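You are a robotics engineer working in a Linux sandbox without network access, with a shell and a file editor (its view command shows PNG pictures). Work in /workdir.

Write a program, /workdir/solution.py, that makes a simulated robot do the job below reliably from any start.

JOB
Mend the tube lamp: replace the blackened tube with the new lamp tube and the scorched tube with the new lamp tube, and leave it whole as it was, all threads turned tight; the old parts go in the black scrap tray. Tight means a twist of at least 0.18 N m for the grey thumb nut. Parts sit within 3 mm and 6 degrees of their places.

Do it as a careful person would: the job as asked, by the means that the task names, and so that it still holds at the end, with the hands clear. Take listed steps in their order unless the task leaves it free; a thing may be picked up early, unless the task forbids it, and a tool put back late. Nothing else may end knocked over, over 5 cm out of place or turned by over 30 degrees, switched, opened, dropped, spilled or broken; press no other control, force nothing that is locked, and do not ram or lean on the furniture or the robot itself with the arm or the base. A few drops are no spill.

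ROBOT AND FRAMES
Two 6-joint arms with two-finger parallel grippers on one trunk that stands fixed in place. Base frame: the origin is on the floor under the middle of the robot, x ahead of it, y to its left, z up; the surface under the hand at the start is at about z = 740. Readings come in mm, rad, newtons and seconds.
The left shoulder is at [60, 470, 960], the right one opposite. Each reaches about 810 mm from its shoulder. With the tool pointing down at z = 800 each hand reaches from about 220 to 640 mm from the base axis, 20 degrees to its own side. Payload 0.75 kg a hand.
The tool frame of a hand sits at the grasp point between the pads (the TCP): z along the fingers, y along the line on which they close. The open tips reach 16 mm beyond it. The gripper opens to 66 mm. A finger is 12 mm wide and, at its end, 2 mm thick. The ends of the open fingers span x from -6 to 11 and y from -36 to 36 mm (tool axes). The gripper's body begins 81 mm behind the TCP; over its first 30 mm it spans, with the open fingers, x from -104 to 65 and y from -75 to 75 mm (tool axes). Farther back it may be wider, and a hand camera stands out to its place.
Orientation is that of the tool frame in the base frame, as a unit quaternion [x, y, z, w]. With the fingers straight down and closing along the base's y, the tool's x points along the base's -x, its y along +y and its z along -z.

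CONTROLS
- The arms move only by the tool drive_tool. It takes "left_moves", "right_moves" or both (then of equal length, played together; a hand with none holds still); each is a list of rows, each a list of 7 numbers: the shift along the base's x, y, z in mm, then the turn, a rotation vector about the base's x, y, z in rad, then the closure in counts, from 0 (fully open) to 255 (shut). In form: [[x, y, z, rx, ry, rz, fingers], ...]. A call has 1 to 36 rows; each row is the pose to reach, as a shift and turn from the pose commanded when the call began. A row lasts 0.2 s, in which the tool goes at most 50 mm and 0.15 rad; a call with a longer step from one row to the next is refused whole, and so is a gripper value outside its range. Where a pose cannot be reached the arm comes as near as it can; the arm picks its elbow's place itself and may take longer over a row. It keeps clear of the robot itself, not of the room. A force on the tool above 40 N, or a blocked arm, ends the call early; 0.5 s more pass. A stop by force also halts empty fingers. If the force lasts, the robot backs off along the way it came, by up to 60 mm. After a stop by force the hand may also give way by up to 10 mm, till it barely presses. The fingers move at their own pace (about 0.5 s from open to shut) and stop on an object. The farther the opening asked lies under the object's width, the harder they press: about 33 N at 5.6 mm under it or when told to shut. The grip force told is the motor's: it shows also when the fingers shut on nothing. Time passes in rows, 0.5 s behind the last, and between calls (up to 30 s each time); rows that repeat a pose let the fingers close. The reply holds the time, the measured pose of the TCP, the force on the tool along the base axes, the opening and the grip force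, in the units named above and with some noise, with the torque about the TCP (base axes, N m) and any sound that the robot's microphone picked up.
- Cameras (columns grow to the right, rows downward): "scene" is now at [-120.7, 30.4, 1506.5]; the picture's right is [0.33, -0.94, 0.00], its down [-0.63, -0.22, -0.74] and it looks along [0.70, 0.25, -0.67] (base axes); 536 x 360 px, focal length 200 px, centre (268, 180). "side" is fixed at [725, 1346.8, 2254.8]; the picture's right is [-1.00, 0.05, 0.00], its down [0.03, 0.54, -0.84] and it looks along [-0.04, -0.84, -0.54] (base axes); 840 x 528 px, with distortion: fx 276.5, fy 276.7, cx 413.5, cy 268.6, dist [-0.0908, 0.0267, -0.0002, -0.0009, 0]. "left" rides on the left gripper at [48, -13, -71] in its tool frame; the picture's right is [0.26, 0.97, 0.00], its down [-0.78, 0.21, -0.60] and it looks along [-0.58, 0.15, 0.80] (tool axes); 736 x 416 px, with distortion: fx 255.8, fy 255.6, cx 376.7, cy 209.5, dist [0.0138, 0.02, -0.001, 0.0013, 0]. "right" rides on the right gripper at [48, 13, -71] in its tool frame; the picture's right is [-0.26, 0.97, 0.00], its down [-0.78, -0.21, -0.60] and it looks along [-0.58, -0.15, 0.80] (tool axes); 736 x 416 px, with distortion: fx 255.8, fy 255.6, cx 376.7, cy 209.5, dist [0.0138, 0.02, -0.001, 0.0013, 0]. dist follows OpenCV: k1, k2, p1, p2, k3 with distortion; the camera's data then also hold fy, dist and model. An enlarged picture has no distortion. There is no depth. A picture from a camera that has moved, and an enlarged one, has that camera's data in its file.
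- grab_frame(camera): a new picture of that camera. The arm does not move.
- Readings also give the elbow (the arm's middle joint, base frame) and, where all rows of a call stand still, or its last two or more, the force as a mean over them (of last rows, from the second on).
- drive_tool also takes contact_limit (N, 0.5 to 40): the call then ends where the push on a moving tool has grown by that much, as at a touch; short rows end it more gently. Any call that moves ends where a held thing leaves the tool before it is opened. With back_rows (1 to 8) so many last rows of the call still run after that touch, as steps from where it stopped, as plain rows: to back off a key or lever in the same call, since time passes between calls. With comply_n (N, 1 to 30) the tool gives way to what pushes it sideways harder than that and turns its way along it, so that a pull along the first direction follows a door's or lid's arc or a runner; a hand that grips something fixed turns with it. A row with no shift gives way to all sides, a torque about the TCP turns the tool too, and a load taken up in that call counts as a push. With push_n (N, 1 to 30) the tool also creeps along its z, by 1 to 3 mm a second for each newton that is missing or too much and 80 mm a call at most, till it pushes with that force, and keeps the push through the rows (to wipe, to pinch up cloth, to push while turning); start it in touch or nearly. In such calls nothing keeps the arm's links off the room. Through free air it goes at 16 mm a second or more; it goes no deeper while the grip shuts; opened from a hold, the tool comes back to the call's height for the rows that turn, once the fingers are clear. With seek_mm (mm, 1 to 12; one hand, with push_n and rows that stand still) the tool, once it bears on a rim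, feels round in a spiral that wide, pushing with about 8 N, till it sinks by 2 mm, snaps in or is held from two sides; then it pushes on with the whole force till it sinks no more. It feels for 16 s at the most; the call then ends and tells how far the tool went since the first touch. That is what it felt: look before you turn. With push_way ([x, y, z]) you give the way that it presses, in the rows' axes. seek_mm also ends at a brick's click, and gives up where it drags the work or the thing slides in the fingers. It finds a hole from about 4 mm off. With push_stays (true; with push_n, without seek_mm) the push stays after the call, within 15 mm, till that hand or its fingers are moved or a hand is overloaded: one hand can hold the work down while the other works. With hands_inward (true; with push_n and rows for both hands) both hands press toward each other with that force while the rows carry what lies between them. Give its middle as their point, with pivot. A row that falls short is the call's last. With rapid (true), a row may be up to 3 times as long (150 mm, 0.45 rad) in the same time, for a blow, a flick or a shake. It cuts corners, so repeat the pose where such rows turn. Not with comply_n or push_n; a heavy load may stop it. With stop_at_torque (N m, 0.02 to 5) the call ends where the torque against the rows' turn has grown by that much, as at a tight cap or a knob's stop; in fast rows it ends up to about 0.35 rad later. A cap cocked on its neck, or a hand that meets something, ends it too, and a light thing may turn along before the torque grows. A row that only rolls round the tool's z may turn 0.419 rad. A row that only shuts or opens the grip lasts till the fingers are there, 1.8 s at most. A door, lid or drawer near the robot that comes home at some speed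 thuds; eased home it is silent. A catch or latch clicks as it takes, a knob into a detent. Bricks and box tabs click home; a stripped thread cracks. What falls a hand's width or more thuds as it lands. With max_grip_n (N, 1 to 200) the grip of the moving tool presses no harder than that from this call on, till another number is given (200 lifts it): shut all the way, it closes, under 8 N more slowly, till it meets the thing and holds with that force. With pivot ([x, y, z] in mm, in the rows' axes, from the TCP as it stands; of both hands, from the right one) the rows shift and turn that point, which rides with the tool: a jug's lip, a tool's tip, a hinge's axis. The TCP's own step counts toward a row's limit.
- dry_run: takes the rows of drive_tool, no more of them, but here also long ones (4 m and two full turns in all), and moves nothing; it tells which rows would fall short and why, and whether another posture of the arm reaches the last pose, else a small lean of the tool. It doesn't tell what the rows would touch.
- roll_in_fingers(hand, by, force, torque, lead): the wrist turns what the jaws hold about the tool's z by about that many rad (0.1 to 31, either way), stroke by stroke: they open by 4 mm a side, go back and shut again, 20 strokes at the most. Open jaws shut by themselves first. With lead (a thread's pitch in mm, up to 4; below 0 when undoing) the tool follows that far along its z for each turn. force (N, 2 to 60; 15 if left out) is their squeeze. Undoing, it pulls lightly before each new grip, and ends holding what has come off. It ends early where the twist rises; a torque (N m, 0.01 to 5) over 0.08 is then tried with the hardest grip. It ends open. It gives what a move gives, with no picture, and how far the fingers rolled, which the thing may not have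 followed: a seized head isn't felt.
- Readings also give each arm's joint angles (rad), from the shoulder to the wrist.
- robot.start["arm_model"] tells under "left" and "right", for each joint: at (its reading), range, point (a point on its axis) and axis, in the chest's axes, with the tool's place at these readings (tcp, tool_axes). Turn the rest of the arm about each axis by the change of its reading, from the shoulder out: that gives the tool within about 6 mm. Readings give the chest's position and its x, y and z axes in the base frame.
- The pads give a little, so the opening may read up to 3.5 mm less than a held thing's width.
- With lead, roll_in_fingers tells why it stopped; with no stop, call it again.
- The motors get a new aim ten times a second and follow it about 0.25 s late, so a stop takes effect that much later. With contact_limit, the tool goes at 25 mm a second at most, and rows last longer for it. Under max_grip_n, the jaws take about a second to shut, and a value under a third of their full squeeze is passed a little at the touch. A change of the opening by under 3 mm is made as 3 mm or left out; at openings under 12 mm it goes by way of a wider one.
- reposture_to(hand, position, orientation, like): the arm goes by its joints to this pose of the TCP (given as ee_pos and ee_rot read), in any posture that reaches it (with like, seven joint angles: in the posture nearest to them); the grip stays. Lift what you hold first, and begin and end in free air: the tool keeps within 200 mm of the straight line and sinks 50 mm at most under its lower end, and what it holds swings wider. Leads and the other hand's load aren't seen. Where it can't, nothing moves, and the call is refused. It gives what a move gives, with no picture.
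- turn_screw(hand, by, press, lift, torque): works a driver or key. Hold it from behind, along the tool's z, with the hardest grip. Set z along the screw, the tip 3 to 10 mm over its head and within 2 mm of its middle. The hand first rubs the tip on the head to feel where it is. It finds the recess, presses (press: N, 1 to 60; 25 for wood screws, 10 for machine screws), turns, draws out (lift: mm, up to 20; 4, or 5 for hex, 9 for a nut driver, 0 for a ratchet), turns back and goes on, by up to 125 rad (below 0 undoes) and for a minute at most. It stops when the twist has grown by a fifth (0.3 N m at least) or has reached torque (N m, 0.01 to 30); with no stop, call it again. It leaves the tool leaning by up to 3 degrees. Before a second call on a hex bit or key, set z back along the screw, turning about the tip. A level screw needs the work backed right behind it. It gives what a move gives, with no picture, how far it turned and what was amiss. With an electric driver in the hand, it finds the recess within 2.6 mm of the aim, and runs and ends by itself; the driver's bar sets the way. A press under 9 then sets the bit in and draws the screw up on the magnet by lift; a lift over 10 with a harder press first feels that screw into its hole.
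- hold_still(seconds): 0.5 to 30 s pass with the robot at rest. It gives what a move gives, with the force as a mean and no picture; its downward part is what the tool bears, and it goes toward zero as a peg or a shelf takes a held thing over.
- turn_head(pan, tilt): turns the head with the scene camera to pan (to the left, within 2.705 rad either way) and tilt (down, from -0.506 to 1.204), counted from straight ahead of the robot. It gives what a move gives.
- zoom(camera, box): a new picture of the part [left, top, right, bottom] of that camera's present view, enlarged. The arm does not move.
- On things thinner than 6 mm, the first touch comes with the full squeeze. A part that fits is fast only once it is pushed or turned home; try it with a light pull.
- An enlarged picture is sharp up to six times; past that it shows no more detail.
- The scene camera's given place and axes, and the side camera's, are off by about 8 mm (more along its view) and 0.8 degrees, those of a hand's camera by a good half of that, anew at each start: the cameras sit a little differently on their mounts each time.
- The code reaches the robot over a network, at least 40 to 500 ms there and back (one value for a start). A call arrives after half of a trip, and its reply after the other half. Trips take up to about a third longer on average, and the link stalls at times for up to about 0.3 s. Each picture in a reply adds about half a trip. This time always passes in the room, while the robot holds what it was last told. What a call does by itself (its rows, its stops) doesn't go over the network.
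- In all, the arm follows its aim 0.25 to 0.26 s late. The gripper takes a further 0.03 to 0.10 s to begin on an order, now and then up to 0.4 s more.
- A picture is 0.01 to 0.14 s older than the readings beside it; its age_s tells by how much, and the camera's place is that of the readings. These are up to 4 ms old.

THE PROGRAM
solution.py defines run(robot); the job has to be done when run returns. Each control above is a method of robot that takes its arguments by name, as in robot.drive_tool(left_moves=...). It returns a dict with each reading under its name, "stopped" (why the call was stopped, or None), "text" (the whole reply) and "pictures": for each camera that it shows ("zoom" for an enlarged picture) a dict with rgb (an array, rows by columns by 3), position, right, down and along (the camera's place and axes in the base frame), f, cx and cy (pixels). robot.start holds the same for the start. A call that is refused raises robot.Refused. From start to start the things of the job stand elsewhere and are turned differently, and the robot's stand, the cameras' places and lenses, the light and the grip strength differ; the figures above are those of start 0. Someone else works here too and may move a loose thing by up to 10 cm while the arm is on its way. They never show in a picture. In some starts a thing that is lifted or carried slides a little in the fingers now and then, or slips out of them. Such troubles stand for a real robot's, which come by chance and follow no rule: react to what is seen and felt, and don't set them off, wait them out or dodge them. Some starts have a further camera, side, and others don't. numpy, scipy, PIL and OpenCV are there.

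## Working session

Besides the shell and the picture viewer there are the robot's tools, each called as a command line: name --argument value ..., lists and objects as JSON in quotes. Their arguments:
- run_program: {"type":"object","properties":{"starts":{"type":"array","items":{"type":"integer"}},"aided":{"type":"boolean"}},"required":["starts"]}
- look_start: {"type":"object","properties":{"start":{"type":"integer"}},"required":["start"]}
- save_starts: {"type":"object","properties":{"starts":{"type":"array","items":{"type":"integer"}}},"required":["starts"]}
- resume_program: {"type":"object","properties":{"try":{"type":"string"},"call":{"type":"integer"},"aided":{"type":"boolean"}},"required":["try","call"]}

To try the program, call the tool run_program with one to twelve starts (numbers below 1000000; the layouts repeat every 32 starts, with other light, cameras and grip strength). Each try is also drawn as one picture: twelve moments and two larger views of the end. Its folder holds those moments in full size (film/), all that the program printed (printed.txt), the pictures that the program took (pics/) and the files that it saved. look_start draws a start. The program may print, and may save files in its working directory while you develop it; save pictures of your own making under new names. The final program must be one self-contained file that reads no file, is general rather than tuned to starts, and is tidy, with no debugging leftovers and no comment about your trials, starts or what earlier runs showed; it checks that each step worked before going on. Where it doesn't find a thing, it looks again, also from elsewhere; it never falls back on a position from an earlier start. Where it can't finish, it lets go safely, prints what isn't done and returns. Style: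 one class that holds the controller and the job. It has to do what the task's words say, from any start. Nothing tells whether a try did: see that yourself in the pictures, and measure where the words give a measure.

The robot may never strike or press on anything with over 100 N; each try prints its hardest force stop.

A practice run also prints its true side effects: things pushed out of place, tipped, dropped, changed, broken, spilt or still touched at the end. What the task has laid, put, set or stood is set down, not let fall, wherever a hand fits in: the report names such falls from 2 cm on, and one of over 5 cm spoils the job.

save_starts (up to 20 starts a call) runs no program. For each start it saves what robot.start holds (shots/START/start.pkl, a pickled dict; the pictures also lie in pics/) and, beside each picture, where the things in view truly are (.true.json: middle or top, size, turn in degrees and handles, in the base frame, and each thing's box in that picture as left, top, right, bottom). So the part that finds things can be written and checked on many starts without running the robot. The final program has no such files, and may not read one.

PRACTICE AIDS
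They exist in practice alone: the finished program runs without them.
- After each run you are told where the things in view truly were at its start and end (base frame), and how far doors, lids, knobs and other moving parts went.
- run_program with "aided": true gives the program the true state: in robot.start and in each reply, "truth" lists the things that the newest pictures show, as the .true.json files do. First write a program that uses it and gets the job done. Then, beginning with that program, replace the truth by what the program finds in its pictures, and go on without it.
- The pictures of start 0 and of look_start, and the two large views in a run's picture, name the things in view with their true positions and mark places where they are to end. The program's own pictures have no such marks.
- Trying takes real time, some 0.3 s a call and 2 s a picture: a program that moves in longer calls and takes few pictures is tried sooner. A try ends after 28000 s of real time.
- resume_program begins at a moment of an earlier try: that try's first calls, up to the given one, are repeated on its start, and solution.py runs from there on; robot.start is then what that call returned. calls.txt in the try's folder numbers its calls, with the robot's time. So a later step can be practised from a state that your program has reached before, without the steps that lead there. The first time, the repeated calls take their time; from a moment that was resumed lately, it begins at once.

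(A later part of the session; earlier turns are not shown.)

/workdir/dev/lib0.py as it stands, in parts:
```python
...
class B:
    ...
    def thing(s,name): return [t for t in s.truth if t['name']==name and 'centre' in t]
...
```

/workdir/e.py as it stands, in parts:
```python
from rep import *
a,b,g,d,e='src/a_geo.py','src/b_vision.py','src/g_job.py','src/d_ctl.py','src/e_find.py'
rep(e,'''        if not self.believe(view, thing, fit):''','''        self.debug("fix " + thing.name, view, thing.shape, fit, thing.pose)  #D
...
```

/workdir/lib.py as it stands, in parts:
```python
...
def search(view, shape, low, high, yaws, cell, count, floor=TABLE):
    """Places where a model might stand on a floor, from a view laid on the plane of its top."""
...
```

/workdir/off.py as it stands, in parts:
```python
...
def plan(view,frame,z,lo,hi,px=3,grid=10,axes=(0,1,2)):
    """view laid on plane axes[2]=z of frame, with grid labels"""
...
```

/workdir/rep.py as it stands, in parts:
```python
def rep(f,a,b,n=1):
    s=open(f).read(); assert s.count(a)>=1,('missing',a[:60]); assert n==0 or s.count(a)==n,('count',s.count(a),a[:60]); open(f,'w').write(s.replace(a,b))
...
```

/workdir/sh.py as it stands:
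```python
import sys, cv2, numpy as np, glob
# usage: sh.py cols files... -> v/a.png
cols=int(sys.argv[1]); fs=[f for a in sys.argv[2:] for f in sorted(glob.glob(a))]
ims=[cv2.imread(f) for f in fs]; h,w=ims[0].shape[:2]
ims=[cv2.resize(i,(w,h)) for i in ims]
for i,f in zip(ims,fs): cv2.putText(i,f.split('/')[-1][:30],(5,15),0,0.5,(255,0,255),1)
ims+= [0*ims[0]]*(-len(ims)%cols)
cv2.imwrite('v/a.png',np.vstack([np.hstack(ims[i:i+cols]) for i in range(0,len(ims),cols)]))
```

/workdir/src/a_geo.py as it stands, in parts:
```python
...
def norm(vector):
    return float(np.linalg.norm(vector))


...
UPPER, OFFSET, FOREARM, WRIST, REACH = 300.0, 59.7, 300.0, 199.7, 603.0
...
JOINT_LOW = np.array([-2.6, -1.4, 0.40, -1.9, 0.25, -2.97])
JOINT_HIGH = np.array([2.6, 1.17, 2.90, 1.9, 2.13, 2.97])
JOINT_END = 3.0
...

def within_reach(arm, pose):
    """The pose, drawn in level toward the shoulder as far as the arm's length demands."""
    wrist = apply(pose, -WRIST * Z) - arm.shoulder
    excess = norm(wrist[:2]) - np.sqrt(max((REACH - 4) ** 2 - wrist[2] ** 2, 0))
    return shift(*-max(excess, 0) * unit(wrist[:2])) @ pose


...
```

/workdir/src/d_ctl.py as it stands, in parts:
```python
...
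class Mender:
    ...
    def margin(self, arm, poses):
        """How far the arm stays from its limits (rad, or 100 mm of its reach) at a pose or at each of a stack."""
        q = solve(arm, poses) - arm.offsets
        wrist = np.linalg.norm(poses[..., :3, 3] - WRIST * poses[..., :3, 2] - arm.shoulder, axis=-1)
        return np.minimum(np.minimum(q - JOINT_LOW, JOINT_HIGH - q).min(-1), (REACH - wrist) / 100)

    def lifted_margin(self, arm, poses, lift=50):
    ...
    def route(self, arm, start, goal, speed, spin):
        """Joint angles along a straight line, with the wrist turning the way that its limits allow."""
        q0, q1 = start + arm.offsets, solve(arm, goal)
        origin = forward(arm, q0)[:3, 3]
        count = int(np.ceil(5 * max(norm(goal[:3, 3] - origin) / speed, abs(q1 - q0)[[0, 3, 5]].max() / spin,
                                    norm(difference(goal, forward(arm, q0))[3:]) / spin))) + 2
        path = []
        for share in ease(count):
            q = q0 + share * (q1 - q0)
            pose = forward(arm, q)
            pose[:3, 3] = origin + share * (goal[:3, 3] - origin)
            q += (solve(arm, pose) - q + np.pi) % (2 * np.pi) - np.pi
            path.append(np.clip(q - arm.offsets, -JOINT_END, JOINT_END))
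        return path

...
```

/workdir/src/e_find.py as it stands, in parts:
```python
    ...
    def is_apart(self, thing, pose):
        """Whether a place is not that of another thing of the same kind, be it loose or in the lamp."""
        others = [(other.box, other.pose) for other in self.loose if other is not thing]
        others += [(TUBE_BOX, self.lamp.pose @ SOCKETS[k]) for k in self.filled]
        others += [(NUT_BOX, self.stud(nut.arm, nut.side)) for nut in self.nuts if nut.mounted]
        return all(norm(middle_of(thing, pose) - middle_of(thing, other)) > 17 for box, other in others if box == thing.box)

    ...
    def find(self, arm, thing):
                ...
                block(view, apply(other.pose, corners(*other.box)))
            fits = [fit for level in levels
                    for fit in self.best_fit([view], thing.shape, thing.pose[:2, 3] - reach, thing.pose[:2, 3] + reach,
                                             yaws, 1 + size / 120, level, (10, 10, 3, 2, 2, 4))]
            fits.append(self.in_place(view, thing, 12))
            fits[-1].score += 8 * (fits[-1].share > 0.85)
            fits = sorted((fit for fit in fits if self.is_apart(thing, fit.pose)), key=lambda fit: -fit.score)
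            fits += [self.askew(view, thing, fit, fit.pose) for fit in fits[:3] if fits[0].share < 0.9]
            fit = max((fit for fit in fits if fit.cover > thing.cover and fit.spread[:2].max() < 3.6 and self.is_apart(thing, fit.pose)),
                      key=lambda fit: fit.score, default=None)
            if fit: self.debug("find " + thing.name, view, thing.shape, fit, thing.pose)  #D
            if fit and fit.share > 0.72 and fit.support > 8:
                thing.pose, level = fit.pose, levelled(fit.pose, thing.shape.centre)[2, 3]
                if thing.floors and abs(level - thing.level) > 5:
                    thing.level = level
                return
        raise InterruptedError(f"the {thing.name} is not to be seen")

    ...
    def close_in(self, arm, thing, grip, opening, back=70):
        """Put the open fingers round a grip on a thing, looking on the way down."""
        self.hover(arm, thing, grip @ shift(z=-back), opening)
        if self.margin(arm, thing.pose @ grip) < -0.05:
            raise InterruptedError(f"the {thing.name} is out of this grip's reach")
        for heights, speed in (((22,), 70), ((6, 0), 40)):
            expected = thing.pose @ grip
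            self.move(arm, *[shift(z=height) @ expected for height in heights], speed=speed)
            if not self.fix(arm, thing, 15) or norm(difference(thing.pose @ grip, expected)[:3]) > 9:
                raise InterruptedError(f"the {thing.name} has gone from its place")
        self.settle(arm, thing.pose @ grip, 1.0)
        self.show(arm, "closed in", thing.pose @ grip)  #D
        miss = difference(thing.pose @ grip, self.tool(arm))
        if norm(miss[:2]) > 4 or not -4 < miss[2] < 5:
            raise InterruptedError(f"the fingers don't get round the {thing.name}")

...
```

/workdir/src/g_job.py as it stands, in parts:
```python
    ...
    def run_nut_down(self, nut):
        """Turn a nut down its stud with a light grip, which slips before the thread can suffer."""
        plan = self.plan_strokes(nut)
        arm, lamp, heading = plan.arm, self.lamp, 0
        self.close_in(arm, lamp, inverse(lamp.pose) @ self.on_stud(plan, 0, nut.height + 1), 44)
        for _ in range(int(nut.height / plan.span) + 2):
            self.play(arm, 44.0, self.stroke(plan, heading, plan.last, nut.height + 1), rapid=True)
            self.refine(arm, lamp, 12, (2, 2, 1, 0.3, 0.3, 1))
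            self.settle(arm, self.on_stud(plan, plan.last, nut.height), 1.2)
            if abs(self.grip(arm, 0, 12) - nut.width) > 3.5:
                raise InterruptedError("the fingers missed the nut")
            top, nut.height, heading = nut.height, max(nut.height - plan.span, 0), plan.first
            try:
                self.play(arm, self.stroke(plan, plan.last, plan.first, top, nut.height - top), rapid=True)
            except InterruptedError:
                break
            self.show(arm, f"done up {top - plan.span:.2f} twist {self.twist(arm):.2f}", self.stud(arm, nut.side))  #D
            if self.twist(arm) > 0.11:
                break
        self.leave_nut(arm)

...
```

```bash
cd /workdir && cat rep.py && for s in 181 185 186 190 191 199 211; do echo "== $s"; grep -h "Trying" runs/042_start$s/out.txt | sort | uniq -c; done; grep -n -B12 -A22 "doesn't lie" runs/042_start181/out.txt | cut -c1-220 | head -60
```

```text
def rep(f,a,b,n=1):
    s=open(f).read(); assert s.count(a)>=1,('missing',a[:60]); assert n==0 or s.count(a)==n,('count',s.count(a),a[:60]); open(f,'w').write(s.replace(a,b))
def meth(f,name,new):
    """replace def name (method or function) by new text"""
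    import re
    s=open(f).read(); m=re.search(r'^( *)def '+name+r'\(',s,re.M); assert m,name
    ind=len(m.group(1)); e=re.search(r'\n+(?= {0,%d}\S)|\Z'%ind,s[m.end():]); 
    open(f,'w').write(s[:m.start()]+new.strip('\n')+s[m.end()+e.start():]+('' if e.group(0) else '\n'))
== 181
      1 Trying again: the blackened tube doesn't lie in the scrap tray
      6 Trying again: the new tube is out of this grip's reach
== 185
      1 Trying again: the hood has gone from its place
      1 Trying again: the left arm was stopped
== 186
== 190
      1 Trying again: the hood slipped out of the fingers
== 191
== 199
== 211
      1 Trying again: the reflector is out of this grip's reach
102-      gap 31.0
103-  [280] l held blackened tube share 0.96 sup 52 sc 33 cov 0.40 sp 0.5 moved [-0.1  0.2 -0.6] [ 0.1 -0.2  0.2]
104-  [282] r offered share 0.89 sup 104 sc 70 cov 0.82 sp 2.0 moved [-0.5  1.1 -0.9] [ 2.   0.9 -0.2]
105-  [284] r offered share 0.96 sup 116 sc 83 cov 0.85 sp 1.2 moved [-0.1  0.2  0.1] [-0.3  0.6  0. ]
106-[286] r at glass t=606 p=[-1.3  0.9  0.1] F=[-5.7 -5.4 -2. ] Tz=0.0 w=55.8 f=0.1
107-      loose 57.7 0.93 tight 53.7 0.90
108-  [291] r held blackened tube share 0.90 sup 81 sc 54 cov 0.55 sp 0.9 moved [-0.   0.3 -0.4] [ 0.6  0.2 -0.1]
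109-  [299] r find scrap tray share 0.76 sup 54 sc 33 cov 0.51 sp 1.5 moved [-4.8 31.9  0.7] [-0.4 -0.6  0.3]
110-  [302] r held blackened tube share 0.78 sup 72 sc 46 cov 0.50 sp 1.0 moved [-0.   0.3  0.3] [ 0.   0.2 -0.1]
111-[304] r down 1 t=655 p=[-0.3  0.8 -7.6] F=[-1.9 -1.  19.3] Tz=0.04 w=26.4 f=13.7
112-  [311] r find scrap tray share 0.95 sup 90 sc 65 cov 0.95 sp 0.6 moved [  3.1 -33.3  -5.5] [ 0.1  1.4 -0.2]
113-   in the tray [-27.2 112.6  26.3 -26.  -40.4  25. ]
114:Trying again: the blackened tube doesn't lie in the scrap tray
115-  [321] r find blackened tube share 0.79 sup 77 sc 52 cov 0.73 sp 0.6 moved [-0.8  1.  -2.2] [ 8.3  2.7 -1.4]
116-  [326] r fix blackened tube share 0.91 sup 77 sc 54 cov 0.56 sp 0.8 moved [ 0.9 -1.2 -3.3] [-19.5  -1.7   1.9]
117-  [328] r fix blackened tube share 0.94 sup 79 sc 56 cov 0.56 sp 0.5 moved [ 0.3  0.2 -0. ] [ 0.1  0.  -0.1]
118-  [330] r fix blackened tube share 0.93 sup 81 sc 56 cov 0.56 sp 0.4 moved [-0.2 -0.2  0.3] [-0.   0.1  0. ]
119-  [332] r fix blackened tube share 0.87 sup 71 sc 44 cov 0.50 sp 0.3 moved [-0.  -0.2  0.3] [0.1 0.2 0.1]
120-[332] r closed in t=717 p=[-0.1  0.   0.4] F=[-0.8 -0.2  2.6] Tz=0.05 w=44.3 f=0.1
121-[333] r grasped blackened tube t=719 p=[ -0.1 -11.    8.2] F=[ 0.6 -0.9  3.5] Tz=-0.03 w=31.0 f=33.1
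122-  [335] r held blackened tube share 0.97 sup 58 sc 34 cov 0.40 sp 0.4 moved [-0.  -0.3 -0.8] [-0.1  0.1  0.1]
123-  [336] r held blackened tube share 0.97 sup 58 sc 35 cov 0.40 sp 0.4 moved [-0.   0.3 -0.3] [-0.2  0.1  0.2]
124-  [339] r find scrap tray share 0.97 sup 60 sc 51 cov 0.68 sp 1.0 moved [2.4 2.3 0.9] [ 0.3 -0.7  0. ]
125-  [341] r held blackened tube share 0.91 sup 53 sc 34 cov 0.37 sp 0.4 moved [ 0.  -0.   0.4] [-0.2 -0.1 -0. ]
126-[343] r down 1 t=746 p=[-0.3  0.1 -3.4] F=[-4.6 -1.4 14.7] Tz=0.08 w=31.0 f=33.2
127-  [349] r find scrap tray share 1.00 sup 82 sc 68 cov 1.00 sp 0.4 moved [-2.6 -2.  -1.2] [0. 0. 0.]
128-   in the tray [-21.2 -75.6  19.6 -21.7  77.4  18.7]
129-  [353] l fix new tube share 0.94 sup 75 sc 49 cov 0.53 sp 0.8 moved [-1.4 -1.8  2.2] [-0.2 -0.1  0.4]
130-  [355] l fix new tube share 0.89 sup 59 sc 37 cov 0.41 sp 0.5 moved [-0.2 -0.4  0.8] [-2.7 -0.5  0.5]
131-  [357] l fix new tube share 0.94 sup 58 sc 36 cov 0.45 sp 0.5 moved [ 0.1  0.6 -0.2] [0.2 0.1 0. ]
132-[358] l closed in t=773 p=[0.1 0.1 0.4] F=[-0.1 -0.5  2.1] Tz=0.0 w=43.7 f=0.1
133-[359] l grasped new tube t=774 p=[  0.5 -14.1  10.4] F=[ 0.4 -0.2  1. ] Tz=-0.02 w=31.0 f=33.2
134-      loose 27.6 0.85 tight 25.8 0.83
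135-  [361] l held new tube share 0.83 sup 45 sc 26 cov 0.35 sp 0.5 moved [-0.  -0.2  0.2] [ 0.6 -0.2 -0. ]
136-  [365] r fix lamp share 0.89 sup 400 sc 270 cov 0.68 sp 0.1 moved [ 0.9 -0.8 -0.5] [-0.2 -0.3 -0.1]
```

```bash
cd /workdir && cat src/c_models.py
```

```text
# ---------------------------------------------------------------- the things
# The lamp's frame, which its seated hood and reflector share, has its origin on the table between the two studs,
# x to the lamp's right and y to its rear.

SIDES = (-1, 1)
STUD_X, STUD_TOP, FLANGE = 122.0, 119.0, 108.0
NUT_WIDTH, NUT_HEIGHT = 24.5, 14.0
BASE_WIDTH, GLASS_WIDTH = 30.8, 25.5
SLOTS = [shift(x, 60, 22) for x in (-29, 29)]
SOCKETS = [shift(x, 85, 66) for x in (-75, -25, 25, 75)]
LAMP_BOX = (-135, -87, 0), (135, 153, 118)
HOOD_BOX = (-133, -85, 88.5), (133, 85, 134)
REFLECTOR_BOX = (-113, -75, 57), (113, 75, 99)
TRAY_BOX = (-66, -105, 0), (66, 105, 29)
TUBE_BOX = (-16, -140, -10), (16, 13, 10)
NUT_BOX = (-13, -13, 0), (13, 13, 14)


def finger_model(width):
    edges, inner = [], width / 2
    for s in SIDES:
        edges += [line([-2.7, s * (inner + 0.4), 12], [-22.9, s * (inner + 5.9), -44], [Z], 30, kind="outline"),
                  line([8.7, s * (inner + 2.8), 14.2], [15.1, s * (inner + 16), -17], [Z], 24, kind="outline"),
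                  line([0.1, s * inner, 15.95], [6.9, s * inner, 15.95], [Z], 8, kind="outline")]
    return model(edges)


def finger_hulls(width):
    blade = [[-1, -0.7, 17], [10.5, -0.7, 17], [10.5, 3, 17], [17, 16, -14], [20, 22, -35], [19, 4.5, -35],
             [-29, 6, -58], [-29, 20, -58]]
    root = [[18, 5, -30], [18, 28, -30], [25, 5, -38], [25, 28, -38], [27, 6, -50], [27, 32, -50],
            [22, 7, -62], [26, 45, -64], [-29, 7, -62], [-29, 45, -62]]
    return [(np.array(hull) + [TIPS[0, 0], width / 2, 0]) * [1, s, 1] for s in SIDES for hull in (blade, root)]


def box_edges(low, high, radius=0.0, pitch=3.0):
    """The twelve edges of a box, rounded by a radius."""
    middle, half = (np.array(low) + high) / 2, (np.array(high) - low) / 2 - radius
    edges = []
    for along, a, b in ((X, Y, Z), (Y, Z, X), (Z, X, Y)):
        count = max(3, int(2 * round(half @ along) / pitch))
        for s, t in product(SIDES, SIDES):
            edges.append(line(middle + half * (s * a + t * b - along), middle + half * (s * a + t * b + along),
                              [s * a, t * b], count, radius=radius))
    return edges


def hood_edges():
    """Two flat flanges, an arch between them, a lip all round and a handle on top."""
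    wide, deep, seam, arch, lip = 132.3, 83.7, 110.0, 7.6, 89.0
    across = np.linspace(-0.97, 0.97, 40)
    edges = []
    for s in SIDES:
        edges += [line([s * wide, -deep, FLANGE], [s * wide, deep, FLANGE], [Z, s * X], 30),
                  line([s * wide, -deep, lip], [s * wide, deep, lip], [s * X], 20),
                  line([s * seam, -deep, FLANGE], [s * seam, deep, FLANGE], [Z], 24, kind="seam"),
                  line([-36.5, s * 5.1, 130], [36.5, s * 5.1, 130], [Z, s * Y], 14, radius=4),
                  line([s * 35.5, -7.1, 130], [s * 35.5, 7.1, 130], [Z, s * X], 4, radius=4),
                  edge(np.c_[across * seam, 0 * across + s * deep, FLANGE + arch * (1 - across ** 2)], X, [Z, s * Y]),
                  line([-wide, s * deep, lip], [wide, s * deep, lip], [s * Y], 40)]
        edges += [line([s * seam, t * deep, FLANGE], [s * wide, t * deep, FLANGE], [Z, t * Y], 5) for t in SIDES]
    solids = [([-wide, -deep, lip], [wide, deep, FLANGE]), ([-39.5, -9.1, 110], [39.5, 9.1, 133]),
              ([-70, -deep, 100], [70, deep, FLANGE + 0.7 * arch])]
    return edges, solids


def rear_edges():
    """The housing behind the hood, with the label on its top."""
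    wide, back, top, label = 130.6, 149.1, 108.3, 100.2
    edges = [line([3 - wide, back - 2, top - 2], [wide - 3, back - 2, top - 2], [Z, Y], 40, radius=2)]
    edges += [line([-label, y, top], [label, y, top], [Z], 30) for y in (96.2, 141.2)]
    for s in SIDES:
        edges += [line([s * (wide - 2), 86.7, top - 2], [s * (wide - 2), back - 3, top - 2], [Z, s * X], 12, radius=2),
                  line([s * label, 96.2, top], [s * label, 141.2, top], [Z], 8)]
    return edges, [([-wide, 82.7, 0], [wide, back, top])]


def frame_edges():
    """The side walls with their studs, and the bar across the front."""
    outer, inner, deep, top = 132.0, 113.6, 84.0, 87.7
    edges = [line([-outer, -deep, top], [outer, -deep, top], [Z, -Y], 40),
             line([-105, -76.7, 88.5], [105, -76.7, 88.5], [Z, Y], 34)]
    solids = [([-outer, -deep, 80], [outer, -76.7, 88.5])]
    for s in SIDES:
        edges += [line([s * outer, -deep, top], [s * outer, deep, top], [Z, s * X], 30),
                  line([s * inner, -75, top], [s * inner, 80, top], [Z, -s * X], 30)]
        edges += [line([s * STUD_X, 0, top + 4], [s * STUD_X, 0, STUD_TOP - 1], [ZERO], 6, radius=3 * t, kind="outline")
                  for t in SIDES]
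        solids.append(np.sort([[s * inner, -deep, 0], [s * outer, deep, top]], 0))
    return edges, solids


def tube_edges(with_plug=False):
    """The tube, with the origin where its plug leaves its base and the plug along y."""
    base, plug = ([-16, -24, -10], [16, 0, 10]), ([-6.6, 0, -5.4], [6.6, 13, 5.4])
    edges = box_edges(*base, radius=3, pitch=2.7) + box_edges(*plug, pitch=2.7) * with_plug
    glass = []
    for x in (-7.2, 7.2):
        edges += [line([x, -26, 0], [x, -135, 0], [ZERO], 24, radius=6 * t, kind="outline") for t in SIDES]
        edges.append(line([x - 3, -137, 0], [x + 3, -137, 0], [-Y], 3, radius=3, kind="outline"))
        glass.append(([x - 4.6, -138, -4.6], [x + 4.6, -24, 4.6]))
    return edges, [base, plug, *glass]


def reflector_edges():
    wide, deep, top = 112.8, 74.6, 84.5
    handle = [-25, -4, top], [25, 4, 98.9]
    edges = box_edges(*handle)
    for s in SIDES:
        edges += [line([s * wide, -deep, top], [s * wide, deep, top], [Z], 30),
                  line([-wide, s * deep, top], [wide, s * deep, top], [Z], 44)]
    return edges, [handle]


def moved(edges, solids, offset):
    return [{**e, "points": e["points"] + offset} for e in edges], [np.array(s) + offset for s in solids]


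def assembly(parts, centre):
    return model(sum((edges for edges, _ in parts), []), sum((solids for _, solids in parts), []), centre)


def closed_lamp():
    return assembly([hood_edges(), rear_edges()], (0, 0, FLANGE))


def open_lamp(sockets=(), reflector=False):
    """The lamp without its hood, with its reflector or with tubes in the given sockets."""
    tubes = [moved(*tube_edges(), SOCKETS[k][:3, 3]) for k in sockets]
    return assembly([frame_edges(), rear_edges(), *tubes] + [reflector_edges()] * reflector, (0, 20, 88))


def hood_model():
    edges, solids = hood_edges()
    return model(edges + [ring([s * STUD_X, 0, FLANGE], 3.2, 10) for s in SIDES], solids, (0, 0, FLANGE))


def reflector_model():
    return model(*reflector_edges(), (0, 0, 86))


def tube_model(with_plug=True):
    return model(*tube_edges(with_plug), (0, -12, 0))


def nut_model():
    return model([ring(NUT_HEIGHT * Z, NUT_WIDTH / 2, 32), ring(NUT_HEIGHT * Z, 3.3, 10)], centre=NUT_HEIGHT * Z)


def scrap_model():
    """The black tray: the inside of its rim and the outside of its foot."""
    edges = []
    for out, half, length in ((X, 64, 104), (Y, 104, 64)):
        for way in (-out, out):
            along = (length - 10) * np.cross(Z, way)
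            for middle, face in ((half * way + 29 * Z, 0.15 * Z - way), ((half - 0.5) * way, way)):
                edges.append(line(middle - along, middle + along, [face], round(length / 20) * 8, kind="rim"))
    return model(edges, centre=(0, 0, 29))


def stock_model():
    """The blue tray with the new tubes in it."""
    edges = []
    for across, along, half, length in ((X, Y, 65, 90), (Y, X, 100, 55)):
        for out in (-across, across):
            for inset, z, faces in ((0, 11.5, [Z, out]), (3, 11.5, [Z, -out]), (2, 0, [out])):
                middle = (half - inset) * out + z * Z
                edges.append(line(middle - length * along, middle + length * along, faces, length // 3 + 3))
    return assembly([(edges, []), *[moved(*tube_edges(with_plug=True), slot[:3, 3]) for slot in SLOTS]], (0, 0, 20))
```

```bash
cd /workdir && ls runs/042_start181/d0299* runs/042_start181/d0311* && ./py sh.py 2 runs/042_start181/d0299* runs/042_start181/d0311* runs/042_start181/d0339* runs/042_start181/d0321*; grep -h "find scrap" runs/042_start*/out.txt runs/040_start*/out.txt | awk '{print $7, $9, $11, $13}' | sort -n | head -24 | tr '\n' ';'; echo; grep -n -B6 -A3 "Trying" runs/042_start185/out.txt | cut -c1-200
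```

```text
runs/042_start181/d0299_find_scrap_tray.jpg
runs/042_start181/d0311_find_scrap_tray.jpg
0.76 54 33 0.51;0.82 58 30 0.62;0.84 50 35 0.51;0.88 52 28 0.59;0.90 53 38 0.69;0.90 54 47 0.67;0.90 55 48 0.69;0.90 56 41 0.69;0.92 66 44 0.64;0.93 54 38 0.70;0.93 55 35 0.55;0.95 49 36 0.94;0.95 56 39 0.71;0.95 57 41 0.66;0.95 90 65 0.95;0.96 59 41 0.65;0.96 88 63 0.88;0.96 89 74 0.97;0.96 94 70 0.94;0.97 57 41 0.59;0.97 60 51 0.68;0.97 68 48 0.61;0.98 61 54 0.74;0.98 64 47 0.69;
264-   sits [ 0.5 -0.2 -0.3] [-0.2 -1.6  0. ] [1.  0.3 0.2] [0.2 0.1 0.2] 0.91 41 0.96
265-   TRUTH sits ([401.0, 144.0, 799.0], -101.0) [([0.0, -33.0, 20.0], -101.0, 0)]
266-CHECKPOINT reflector 543 1235.4
267-  [546] l fix lamp share 0.86 sup 164 sc 105 cov 0.30 sp 0.3 moved [ 0.7 -0.4 -0.5] [0.4 0.4 0.2]
268-  [549] l fix hood share 0.97 sup 104 sc 77 cov 0.42 sp 0.2 moved [ 0.4 -0.2 -0.2] [-0.1  0.  -0.1]
269-  [551] l fix hood share 0.79 sup 72 sc 37 cov 0.29 sp 0.4 moved [67.3 15.4  0.3] [-0.2  0.2  0.4]
270:Trying again: the hood has gone from its place
271-  [562] l fix lamp share 0.88 sup 168 sc 106 cov 0.31 sp 0.3 moved [ 0.1 -0.1 -0.1] [ 0.1 -0.1  0. ]
272-  [565] l fix hood share 1.00 sup 95 sc 67 cov 0.40 sp 0.2 moved [-0.2 17.3 -0.5] [ 0.4 -0.1  0.2]
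273-  [567] l fix hood share 0.99 sup 105 sc 78 cov 0.43 sp 0.2 moved [-0.3 -0.3  0.1] [-0.2  0.  -0.1]
--
379-[801] l done up 0.86 twist 0.03 t=1787 p=[-1.4  0.2 20. ] F=[ 4.3 -8.   0.3] Tz=0.04 w=24.8 f=10.1
380-  [804] l refine lamp share 0.89 sup 77 sc 51 cov 0.21 sp 0.3 moved [-0.1 -0.1  0.2] [-0.1  0.   0.2]
381-[808] l done up -0.07 twist 0.05 t=1803 p=[-4.6 -1.9 17.9] F=[ 0.  -4.   0.2] Tz=0.11 w=22.8 f=10.2
382-  [811] l refine lamp share 0.88 sup 68 sc 38 cov 0.19 sp 0.3 moved [ 5.3  3.  -0.3] [0.1 0.  1.9]
383-    <816> stopped in row 3 (left hand): the held thing left the tool; the commanded pose is now the measured one
384-    <817> stopped in row 2 (left hand): the held thing left the tool; the commanded pose is now the measured one
385:Trying again: the left arm was stopped
386-  [833] l fix lamp share 0.88 sup 87 sc 51 cov 0.24 sp 0.7 moved [10.2  5.8 -0.2] [-0.2 -0.1  3.8]
387-  [835] l fix lamp share 0.82 sup 65 sc 39 cov 0.18 sp 0.8 moved [-0.1  0.3 -0.1] [0. 0. 0.]
388-  [837] l fix lamp share 0.92 sup 55 sc 38 cov 0.15 sp 0.7 moved [-0.1 -0.3 -0. ] [0.1 0.1 0.1]
```

View /workdir/v/a.png

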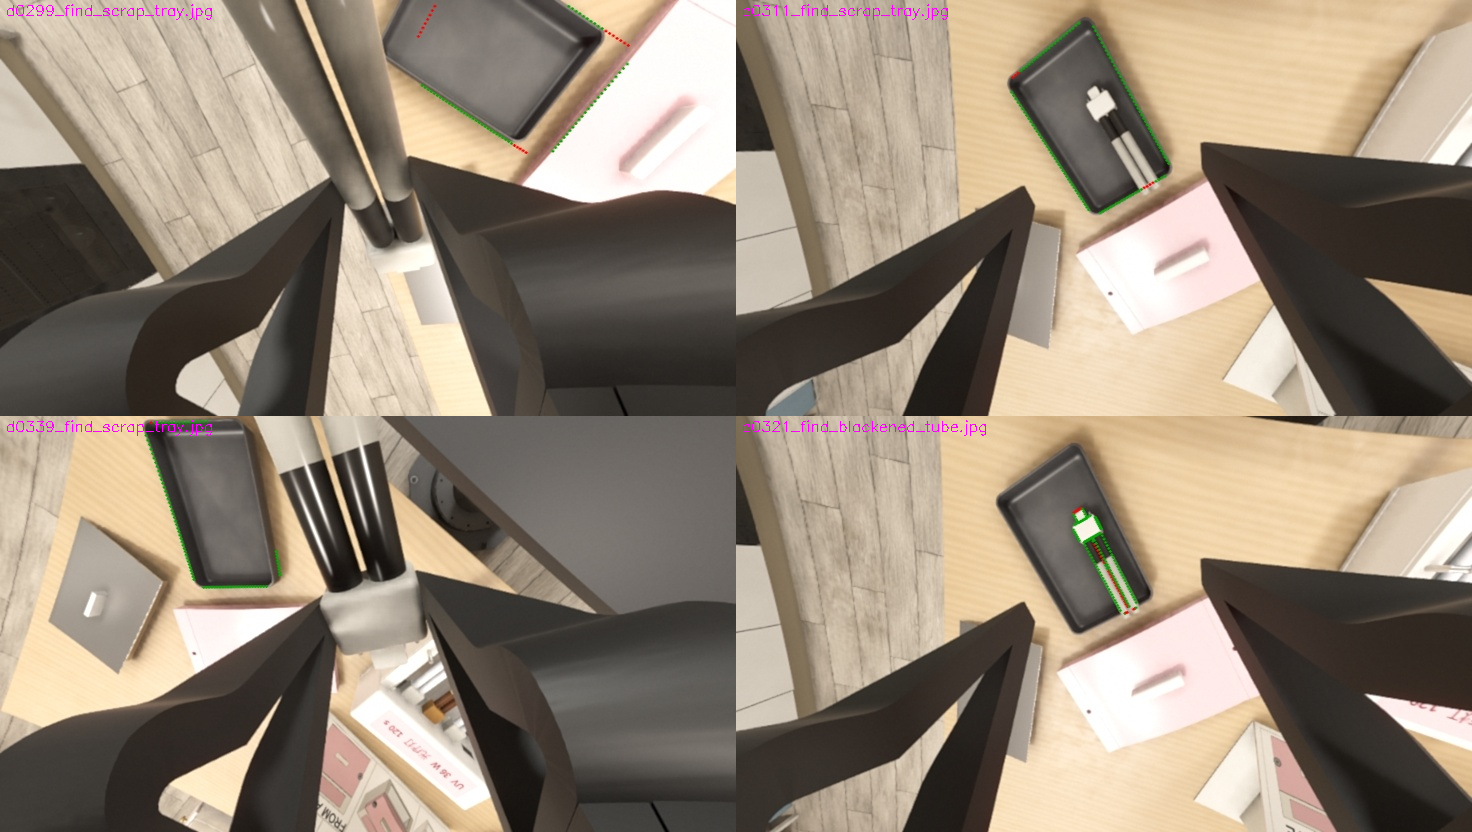

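```bash
cd /workdir && sed -n 366,412p runs/042_start185/out.txt | cut -c1-160; cat off2.py; cat t46.py
```

```text
  [762] l fix lamp share 0.93 sup 110 sc 75 cov 0.30 sp 0.8 moved [-0.7 -0.3 -0.5] [-0.1  0.1 -0.3]
  [764] l fix lamp share 0.95 sup 66 sc 46 cov 0.18 sp 0.7 moved [-0.  -0.1 -0.1] [ 0.2 -0.2 -0.1]
  [766] l fix lamp share 0.88 sup 44 sc 29 cov 0.12 sp 1.8 moved [-0.2  0.  -0.1] [0.  0.1 0.1]
[767] l closed in t=1710 p=[0.8 0.5 1.2] F=[ 1.4 -2.2  2.7] Tz=-0.01 w=44.9 f=0.0
  [769] l refine lamp share 0.87 sup 83 sc 55 cov 0.23 sp 0.3 moved [ 0.  -0.1  0.3] [-0.  -0.1 -0.2]
[772] l done up 4.57 twist 0.05 t=1722 p=[-1.   0.  24.9] F=[ 0.8 -3.1 -0.1] Tz=0.05 w=25.4 f=9.5
  [775] l refine lamp share 0.88 sup 80 sc 53 cov 0.22 sp 0.3 moved [0.1 0.4 0.4] [ 0.   0.  -0.2]
[780] l done up 3.64 twist 0.07 t=1739 p=[-1.3  0.1 22.6] F=[ 4.  -6.8 -3.7] Tz=0.04 w=25.4 f=9.3
  [783] l refine lamp share 0.89 sup 82 sc 55 cov 0.23 sp 0.3 moved [-0.  -0.4 -0.1] [-0.1  0.   0.3]
[787] l done up 2.72 twist 0.07 t=1755 p=[-1.   0.3 23. ] F=[  6.5 -11.3   0.1] Tz=0.01 w=25.1 f=9.4
  [790] l refine lamp share 0.90 sup 83 sc 55 cov 0.23 sp 0.3 moved [-0.   0.2  0. ] [ 0.   0.  -0.1]
[794] l done up 1.79 twist -0.01 t=1771 p=[-1.8 -0.1 21.3] F=[ 6.4 -9.1  0.5] Tz=0.04 w=24.8 f=9.6
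  [797] l refine lamp share 0.89 sup 80 sc 52 cov 0.22 sp 0.3 moved [ 0.1  0.  -0.2] [ 0. -0. -0.]
[801] l done up 0.86 twist 0.03 t=1787 p=[-1.4  0.2 20. ] F=[ 4.3 -8.   0.3] Tz=0.04 w=24.8 f=10.1
  [804] l refine lamp share 0.89 sup 77 sc 51 cov 0.21 sp 0.3 moved [-0.1 -0.1  0.2] [-0.1  0.   0.2]
[808] l done up -0.07 twist 0.05 t=1803 p=[-4.6 -1.9 17.9] F=[ 0.  -4.   0.2] Tz=0.11 w=22.8 f=10.2
  [811] l refine lamp share 0.88 sup 68 sc 38 cov 0.19 sp 0.3 moved [ 5.3  3.  -0.3] [0.1 0.  1.9]
    <816> stopped in row 3 (left hand): the held thing left the tool; the commanded pose is now the measured one
    <817> stopped in row 2 (left hand): the held thing left the tool; the commanded pose is now the measured one
Trying again: the left arm was stopped
  [833] l fix lamp share 0.88 sup 87 sc 51 cov 0.24 sp 0.7 moved [10.2  5.8 -0.2] [-0.2 -0.1  3.8]
  [835] l fix lamp share 0.82 sup 65 sc 39 cov 0.18 sp 0.8 moved [-0.1  0.3 -0.1] [0. 0. 0.]
  [837] l fix lamp share 0.92 sup 55 sc 38 cov 0.15 sp 0.7 moved [-0.1 -0.3 -0. ] [0.1 0.1 0.1]
  [839] l fix lamp share 0.83 sup 34 sc 23 cov 0.09 sp 2.0 moved [-0.1 -0.1  0.2] [-0.   0.2 -0.1]
[840] l closed in t=1874 p=[-0.  -0.1  1. ] F=[-4.6  7.6 -0.6] Tz=0.03 w=43.9 f=0.1
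  [842] l refine lamp share 0.91 sup 85 sc 57 cov 0.24 sp 0.2 moved [0.1 0.  0.2] [ 0.  -0.3 -0.1]
[845] l done up -0.93 twist 0.13 t=1885 p=[-6.  -2.4 17.6] F=[ 2.2 -3.5 -0.6] Tz=0.17 w=22.4 f=9.7
  [852] l fix lamp share 0.97 sup 126 sc 86 cov 0.35 sp 0.6 moved [5.9 2.5 0. ] [-0.1 -0.   2. ]
  [854] l fix lamp share 0.88 sup 59 sc 39 cov 0.16 sp 0.7 moved [0.  0.1 0.2] [ 0.2 -0.1 -0.1]
  [856] l fix lamp share 0.79 sup 40 sc 25 cov 0.11 sp 1.6 moved [-0.2  0.2  0.4] [-0.1  0.5  0.1]
[857] l closed in t=1911 p=[-0.1 -1.1  0.2] F=[-8.2 11.1 -1.3] Tz=0.03 w=42.2 f=0.1
[860] l tighten 8.0 twist 0.16 idle 0.03 t=1915 p=[ 1.9  0.5 20.5] F=[  9.1 -12.7  -0.4] Tz=0.16 w=24.4 f=32.0
[861] l tighten 6.0 twist 0.21 idle 0.03 t=1916 p=[ 1.6  0.4 20.5] F=[  8.7 -15.5   0.9] Tz=0.22 w=24.4 f=31.1
[862] l tighten 4.0 twist 0.24 idle 0.03 t=1918 p=[ 1.9  0.3 20.5] F=[-6.   8.  -0.2] Tz=0.32 w=24.3 f=30.9
[863] l tighten 2.0 twist 0.32 idle 0.03 t=1919 p=[ 2.1  0.5 20.3] F=[-7.   9.9 -0.1] Tz=0.36 w=24.3 f=30.9
[864] l tighten 0.0 twist 0.34 idle 0.03 t=1921 p=[ 2.3  0.4 20.2] F=[-8.7 11.3  1.2] Tz=0.37 w=24.3 f=31.4
[865] l tighten -2.0 twist 0.34 idle 0.03 t=1922 p=[ 2.3  0.3 20.4] F=[  7.8 -12.9   0.1] Tz=0.39 w=24.3 f=31.1
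CHECKPOINT close_up 869 1933.4
  [872] l fix lamp share 0.87 sup 117 sc 75 cov 0.31 sp 0.2 moved [-0.5 -0.6 -0.3] [ 0.  -0.5  0.1]
  [874] l fix lamp share 0.77 sup 82 sc 48 cov 0.22 sp 0.2 moved [ 0.6 -0.7 -0.1] [-0.   0.2  0.1]
  [876] l fix lamp share 0.86 sup 76 sc 48 cov 0.21 sp 0.1 moved [-0.1  0.2 -0.2] [-0.  -0.  -0.1]
[878] l closed in t=1952 p=[ 0.   0.4 -0.3] F=[ 7.1 -8.  -1.1] Tz=0.07 w=40.3 f=0.0
[879] l grasped hood t=1953 p=[  1.5   0.2 135.4] F=[ 1.8 -4.8 -0.2] Tz=0.06 w=17.6 f=31.3
[880] l unloaded t=1955 p=[ 1.1  0.2 -1.4] F=[ 2.4 -2.9 -9.8] Tz=-0.03 w=17.6 f=31.7
[881] l dragged 5.6 t=1958 p=[ -9.7 -11.1  -0.4] F=[  6.5 -11.4  -6.9] Tz=-0.6 w=17.8 f=32.4
[882] l dragged 3.3 t=1960 p=[-2.3 -3.5 -1.7] F=[  6.9 -11.6  -8.2] Tz=-0.55 w=17.9 f=32.4
[883] l dragged 2.3 t=1962 p=[-0.3 -2.9 -1.4] F=[  7.4 -10.9  -6.4] Tz=-0.62 w=17.9 f=32.0
from lib import *
import pickle, glob, os, time
ARMS={n:Record(name=n,sign=g,shoulder=np.array([60.,-470*g,960])) for n,g in (('left',-1),('right',1))}
def views(run):
    """n -> view (with .entry)"""
    L=pickle.load(open(f'runs/{run}/log.pkl','rb'))['views']; fs=sorted(glob.glob(f'runs/{run}/pics/*.png')+glob.glob(f'runs/{run}/pics/*.jpg'))
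    import json
    pos={}
    for f in fs:
        j=os.path.splitext(f)[0]+'.json'
        if os.path.exists(j): pos.setdefault(tuple(np.round(json.load(open(j))['position'],1)),[]).append(f)
    out={}
    for e in L:
        c=pos.get(tuple(np.round(e['picture']['position'],1)))
        if c: e['file']=c.pop(0) if len(c)>1 else c[0]; out[e['n']]=e
    return out
def view(e,masked=True):
    p=dict(e['picture'],rgb=cv2.imread(e['file'])[...,::-1].copy()); arm=ARMS[e['arm']]
    tool=forward(arm,e['q']+e['offsets']); v=make_view(p,tool@e['camera']); v.tool,v.width,v.picture,v.arm,v.n=tool,e['width'],p,arm,e['n']
    if masked: Mender.mask_fingers(None,v)
    return v
def sheet(ims,cols=2,name='v/a.png'):
    ims=list(ims)+[0*ims[0]]*(-len(ims)%cols); cv2.imwrite(name,np.vstack([np.hstack(ims[i:i+cols]) for i in range(0,len(ims),cols)]))
from off2 import *
run='040_start179'; V=views(run); st=pickle.load(open(f'runs/{run}/state_black.pkl','rb')); m=Mender.__new__(Mender); m.__dict__.update(st)
m.travel=lambda *a:None; m.grip=lambda *a:None; m.debug=lambda tag,v,s,f,b:print(tag,round(f.share,2),round(f.score),f.pose[:3,3],b[:3,3])
def lp(n):
    e=V[n]; v=view(e)
    if e['held'] is not None: block(v,apply(v.tool@e['held'],corners(*np.array(TUBE_BOX)+[[-2],[2]])))
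    m.look_past=lambda arm:v
lp(417); m.find(m.right,m.scrap); print(m.fix(m.right,m.scrap))
t=m.make_tube('scorched',m.scrap.pose@shift(18,108,30)); t.level=754; m.tries=1; lp(437); m.find(m.left,t); print(m.fix(m.left,t))
print(m.holder_grip(0,4)[:3,3])
q=np.array([0.6,0.36,1.95,1.56,0.38,2.79]); print(np.array(m.route(m.right,q,hand([290,-560,1060],0),140,0.45))[::4,3:].T)
```

```bash
cd /workdir && cat > t50.py <<'E'
import re,glob,numpy as np
rows=[]
for f in sorted(glob.glob('runs/04[02]_start*/out.txt')):
    seq=[]
    for l in open(f):
        m=re.search(r'done up (\S+) twist (\S+) .*p=\[ *(\S+) +(\S+) +(\S+) *\].*Tz=(\S+) w=(\S+)',l)
        if m:
            h,t,x,y,z,tz,w=[float(a.rstrip(']')) for a in m.groups()]; e=np.hypot(x+1.6,y)
            rows.append((h,t,e))
            if h<0.5: seq.append(f'{h:.1f}/{t:.2f}/{e:.1f}/{w:.0f}')
        elif 'tighten 8.0' in l: seq.append('|')
    print(f[5:17],' '.join(seq))
r=np.array(rows); a=r[r[:,0]>0.5]; print(len(a),np.percentile(a[:,2],[50,90,99,100]),np.percentile(a[:,1],[50,90,99,100]))
E
python3 t50.py
```

```text
040_start160 -0.1/0.20/1.4/25 | -0.1/0.22/0.6/25 |
040_start165 -0.1/0.20/0.2/25 | | -0.1/0.21/1.4/25 |
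040_start167 -0.1/0.21/0.8/25 |
040_start168 -0.1/0.14/1.3/25 | -0.1/0.15/1.0/25 |
040_start170 -0.1/0.15/1.5/26 | |
040_start172 -0.1/0.14/2.1/22 | | -0.0/0.18/3.0/25 |
040_start173 -0.1/0.14/0.3/25 | -0.1/0.16/0.5/25 |
040_start174 -0.1/0.20/0.6/25 | -0.1/0.21/0.4/25 |
040_start175 -0.1/0.16/0.9/26 | -0.1/0.19/0.4/25 |
040_start176 -0.1/0.17/0.9/25 | -0.1/0.20/1.1/25 |
040_start177 -0.1/0.12/1.0/25 | -0.1/0.15/2.1/25 |
040_start179 
042_start181 
042_start182 
042_start183 
042_start185 -0.1/0.13/1.4/25 | -0.1/0.05/3.6/23 -0.9/0.13/5.0/22 |
042_start186 | -0.1/0.12/0.6/25 |
042_start187 
042_start188 
042_start190 -0.1/0.15/1.2/25 | -0.1/0.14/0.1/25 |
042_start191 -0.1/0.15/3.3/19 | -0.1/0.17/1.6/25 |
042_start193 
042_start199 -0.1/0.19/1.1/25 | -0.1/0.13/0.9/25 |
042_start211 
155 [0.98994949 2.19767817 3.28082317 4.96487663] [0.05   0.08   0.1092 0.13  ]
```

```bash
cd /workdir && cp -r src src_ctx11 && python3 - <<'E'
from rep import *
rep('src/g_job.py','range(int(nut.height / plan.span) + 2)','range(int(nut.height / plan.span) + 1)')
rep('src/e_find.py','''        if self.margin(arm, thing.pose @ grip) < -0.05:
''','''        if stretch(arm, thing.pose @ grip) > REACH + 5:
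''')
rep('src/a_geo.py','''def within_reach(arm, pose):''','''def stretch(arm, poses):
    """The wrist's distance from the shoulder."""
    return np.linalg.norm(poses[..., :3, 3] - WRIST * poses[..., :3, 2] - arm.shoulder, axis=-1)


def within_reach(arm, pose):''')
rep('src/d_ctl.py','''        wrist = np.linalg.norm(poses[..., :3, 3] - WRIST * poses[..., :3, 2] - arm.shoulder, axis=-1)
        return np.minimum(np.minimum(q - JOINT_LOW, JOINT_HIGH - q).min(-1), (REACH - wrist) / 100)
''','''        return np.minimum(np.minimum(q - JOINT_LOW, JOINT_HIGH - q).min(-1), (REACH - stretch(arm, poses)) / 100)
''')
rep('src/d_ctl.py','''            path.append(np.clip(q - arm.offsets, -JOINT_END, JOINT_END))
''','''            end = JOINT_END if q[4] > JOINT_LOW[4] else np.inf  # with a straight wrist only the two rolls' sum counts
            path.append(np.clip(q - arm.offsets, -end, end))
''')
rep('src/e_find.py','''            fit = max((fit for fit in fits if fit.cover > thing.cover and fit.spread[:2].max() < 3.6 and self.is_apart(thing, fit.pose)),
''','''            fit = max((fit for fit in fits if fit.spread[:2].max() < 3.6 and self.is_apart(thing, fit.pose)),
''')
rep('src/e_find.py','''            if fit and fit.share > 0.72 and fit.support > 8:
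''','''            if fit and fit.share > 0.72 and fit.support > 8 and fit.cover > thing.cover:
''')
E
grep -h " find " runs/04[02]_start*/out.txt runs/03[6-9]_start*/out.txt | grep -v scrap | cut -c1-130 | head -40
```

```text
  [731] r find lamp share 0.74 sup 128 sc 67 cov 0.34 sp 0.6 moved [28.1 12.4 -0.1] [-0.6 -0.8  3.2]
  [246] l find hood share 0.96 sup 143 sc 77 cov 0.79 sp 0.4 moved [ 72.6 -10.6 -43.5] [8.3 2.6 0.1]
  [437] r find scorched tube share 0.96 sup 98 sc 73 cov 0.61 sp 1.9 moved [185.3 -58.2 -71. ] [  26.2 -172.4   -0.9]
  [321] r find blackened tube share 0.79 sup 77 sc 52 cov 0.73 sp 0.6 moved [-0.8  1.  -2.2] [ 8.3  2.7 -1.4]
  [89] l find lamp share 0.71 sup 164 sc 90 cov 0.55 sp 0.3 moved [-1.6  0.1 -0.4] [ 0.5 -0.3 18.4]
  [91] l find lamp share 0.77 sup 159 sc 82 cov 0.50 sp 0.2 moved [-2.3 -1.   0.7] [ 0.4 -0.2 18.5]
  [460] r find scorched tube share 0.65 sup 61 sc 31 cov 0.54 sp 0.8 moved [-53.8  14.3 -52. ] [   0.5 -179.1    0.6]
  [462] r find scorched tube share 0.70 sup 63 sc 33 cov 0.71 sp 3.5 moved [ -60.2 -103.3  -51.5] [177.4   1.8  -0.6]
  [464] r find scorched tube share 0.69 sup 78 sc 39 cov 0.58 sp 0.9 moved [ 44.  -16.3 -58.7] [  -1.2 -179.2    0.6]
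  [466] r find scorched tube share 0.74 sup 53 sc 31 cov 0.72 sp 2.1 moved [-43.1 -22.7   9.2] [  -0.5 -178.7   -1.3]
  [482] r find scorched tube share 0.85 sup 66 sc 38 cov 0.74 sp 0.9 moved [-49.4  26.5   6.7] [-0.2 -0.1  1.1]
  [498] r find scorched tube share 0.83 sup 46 sc 27 cov 0.83 sp 3.0 moved [  48.6 -174.6   -5.3] [   0.4   -0.4 -179.5]
  [533] r find scorched tube share 0.85 sup 53 sc 31 cov 0.82 sp 1.9 moved [  1.   -8.3 -25.4] [ 2.9  2.4 -1. ]
  [549] r find scorched tube share 0.72 sup 83 sc 39 cov 0.68 sp 3.2 moved [192.5 314.1  70.1] [ 1.   0.9 19.4]
  [551] r find scorched tube share 0.82 sup 45 sc 28 cov 0.74 sp 2.6 moved [265.7 204.1   1.5] [  -0.3    0.  -160.6]
  [557] l find scorched tube share 0.92 sup 85 sc 55 cov 0.77 sp 0.9 moved [-135.5 -151.9   68.4] [  0.8   0.4 178.7]
  [501] r find reflector share 0.69 sup 100 sc 49 cov 0.60 sp 0.9 moved [ 95.7 153.9  41.5] [  7.5   0.1 -20.4]
  [503] r find reflector share 0.88 sup 89 sc 58 cov 0.57 sp 1.0 moved [ 114.  -166.9  -79. ] [ 4.5 -1.4 -0.3]
  [699] l find nut share 0.95 sup 15 sc 10 cov 0.95 sp 1.4 moved [-10.   10.9 -73.6] [-0.2  0.1 -0. ]
  [682] r find nut share 1.00 sup 18 sc 13 cov 1.00 sp 0.7 moved [-37.1  34.9  -0.4] [ 0. -0.  0.]
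  [531] l find lamp share 0.47 sup 233 sc 40 cov 0.39 sp 0.3 moved [-0.8 -1.4  1.1] [ 0.3 -0.4 -0. ]
  [535] l find lamp share 0.46 sup 222 sc 30 cov 0.38 sp 0.4 moved [ 0.5 -2.3  2.2] [ 0.1 -0.3 -0. ]
  [537] l find lamp share 0.48 sup 198 sc 45 cov 0.40 sp 0.5 moved [-1.  -1.2  0.8] [ 0.3 -0.3 -0.1]
  [553] l find lamp share 0.47 sup 219 sc 37 cov 0.41 sp 0.4 moved [-1.1 -2.   2.4] [ 0.1 -0.5 -0.1]
  [557] l find lamp share 0.46 sup 214 sc 36 cov 0.40 sp 0.6 moved [ 1.6 -4.   3.5] [ 0.1 -0.4  0. ]
  [559] l find lamp share 0.53 sup 198 sc 67 cov 0.48 sp 0.8 moved [-0.3 -1.6  2.7] [ 0.6 -0.2  0. ]
  [575] l find lamp share 0.52 sup 216 sc 61 cov 0.47 sp 0.6 moved [-0.8 -2.   1.6] [ 0.5 -0.6 -0.1]
  [577] l find lamp share 0.52 sup 157 sc 38 cov 0.48 sp 1.6 moved [-233.8  185.6   11. ] [-0.1 -0.2 15.5]
  [579] l find lamp share 0.46 sup 141 sc 27 cov 0.46 sp 1.7 moved [296.1 109.8   5.3] [  0.1  -1.9 -59.8]
  [581] l find lamp share 0.61 sup 199 sc 78 cov 0.54 sp 1.2 moved [-0.9 -1.6  2.4] [ 0.9 -0.2  0. ]
  [583] l find lamp share 0.44 sup 184 sc 17 cov 0.39 sp 1.3 moved [-318.7  114.3   -4.1] [ 1.  -0.7 40.6]
  [597] l find lamp share 0.54 sup 199 sc 68 cov 0.46 sp 0.7 moved [-1.1 -2.6  2.7] [ 0.2 -0.4 -0. ]
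  [599] l find lamp share 0.51 sup 156 sc 47 cov 0.48 sp 1.6 moved [-332.7  130.6   -0.6] [ 0.7  0.8 41.9]
  [601] l find lamp share 0.49 sup 142 sc 37 cov 0.50 sp 1.8 moved [306.1 115.7   0.3] [  1.5  -1.3 -57.3]
  [603] l find lamp share 0.62 sup 173 sc 70 cov 0.56 sp 1.8 moved [-1.6 -2.   3.1] [ 1.2 -0.3  0.1]
  [605] l find lamp share 0.51 sup 205 sc 52 cov 0.44 sp 1.1 moved [-316.5  116.    -4.3] [ 1.5  1.3 37.8]
  [619] l find lamp share 0.57 sup 204 sc 74 cov 0.51 sp 1.0 moved [-1.1 -2.6  2.7] [ 1.  -0.5 -0.1]
  [621] l find lamp share 0.60 sup 139 sc 54 cov 0.55 sp 2.6 moved [-285.1  182.3   -5.9] [ -0.7  -0.1 -53.2]
  [623] l find lamp share 0.45 sup 197 sc 18 cov 0.37 sp 0.9 moved [-0.  -2.1  2.3] [ 0.8 -0.5 -0.5]
  [625] l find lamp share 0.48 sup 195 sc 39 cov 0.43 sp 1.3 moved [-320.   118.6   -7.4] [-0.5  2.  40.1]
```

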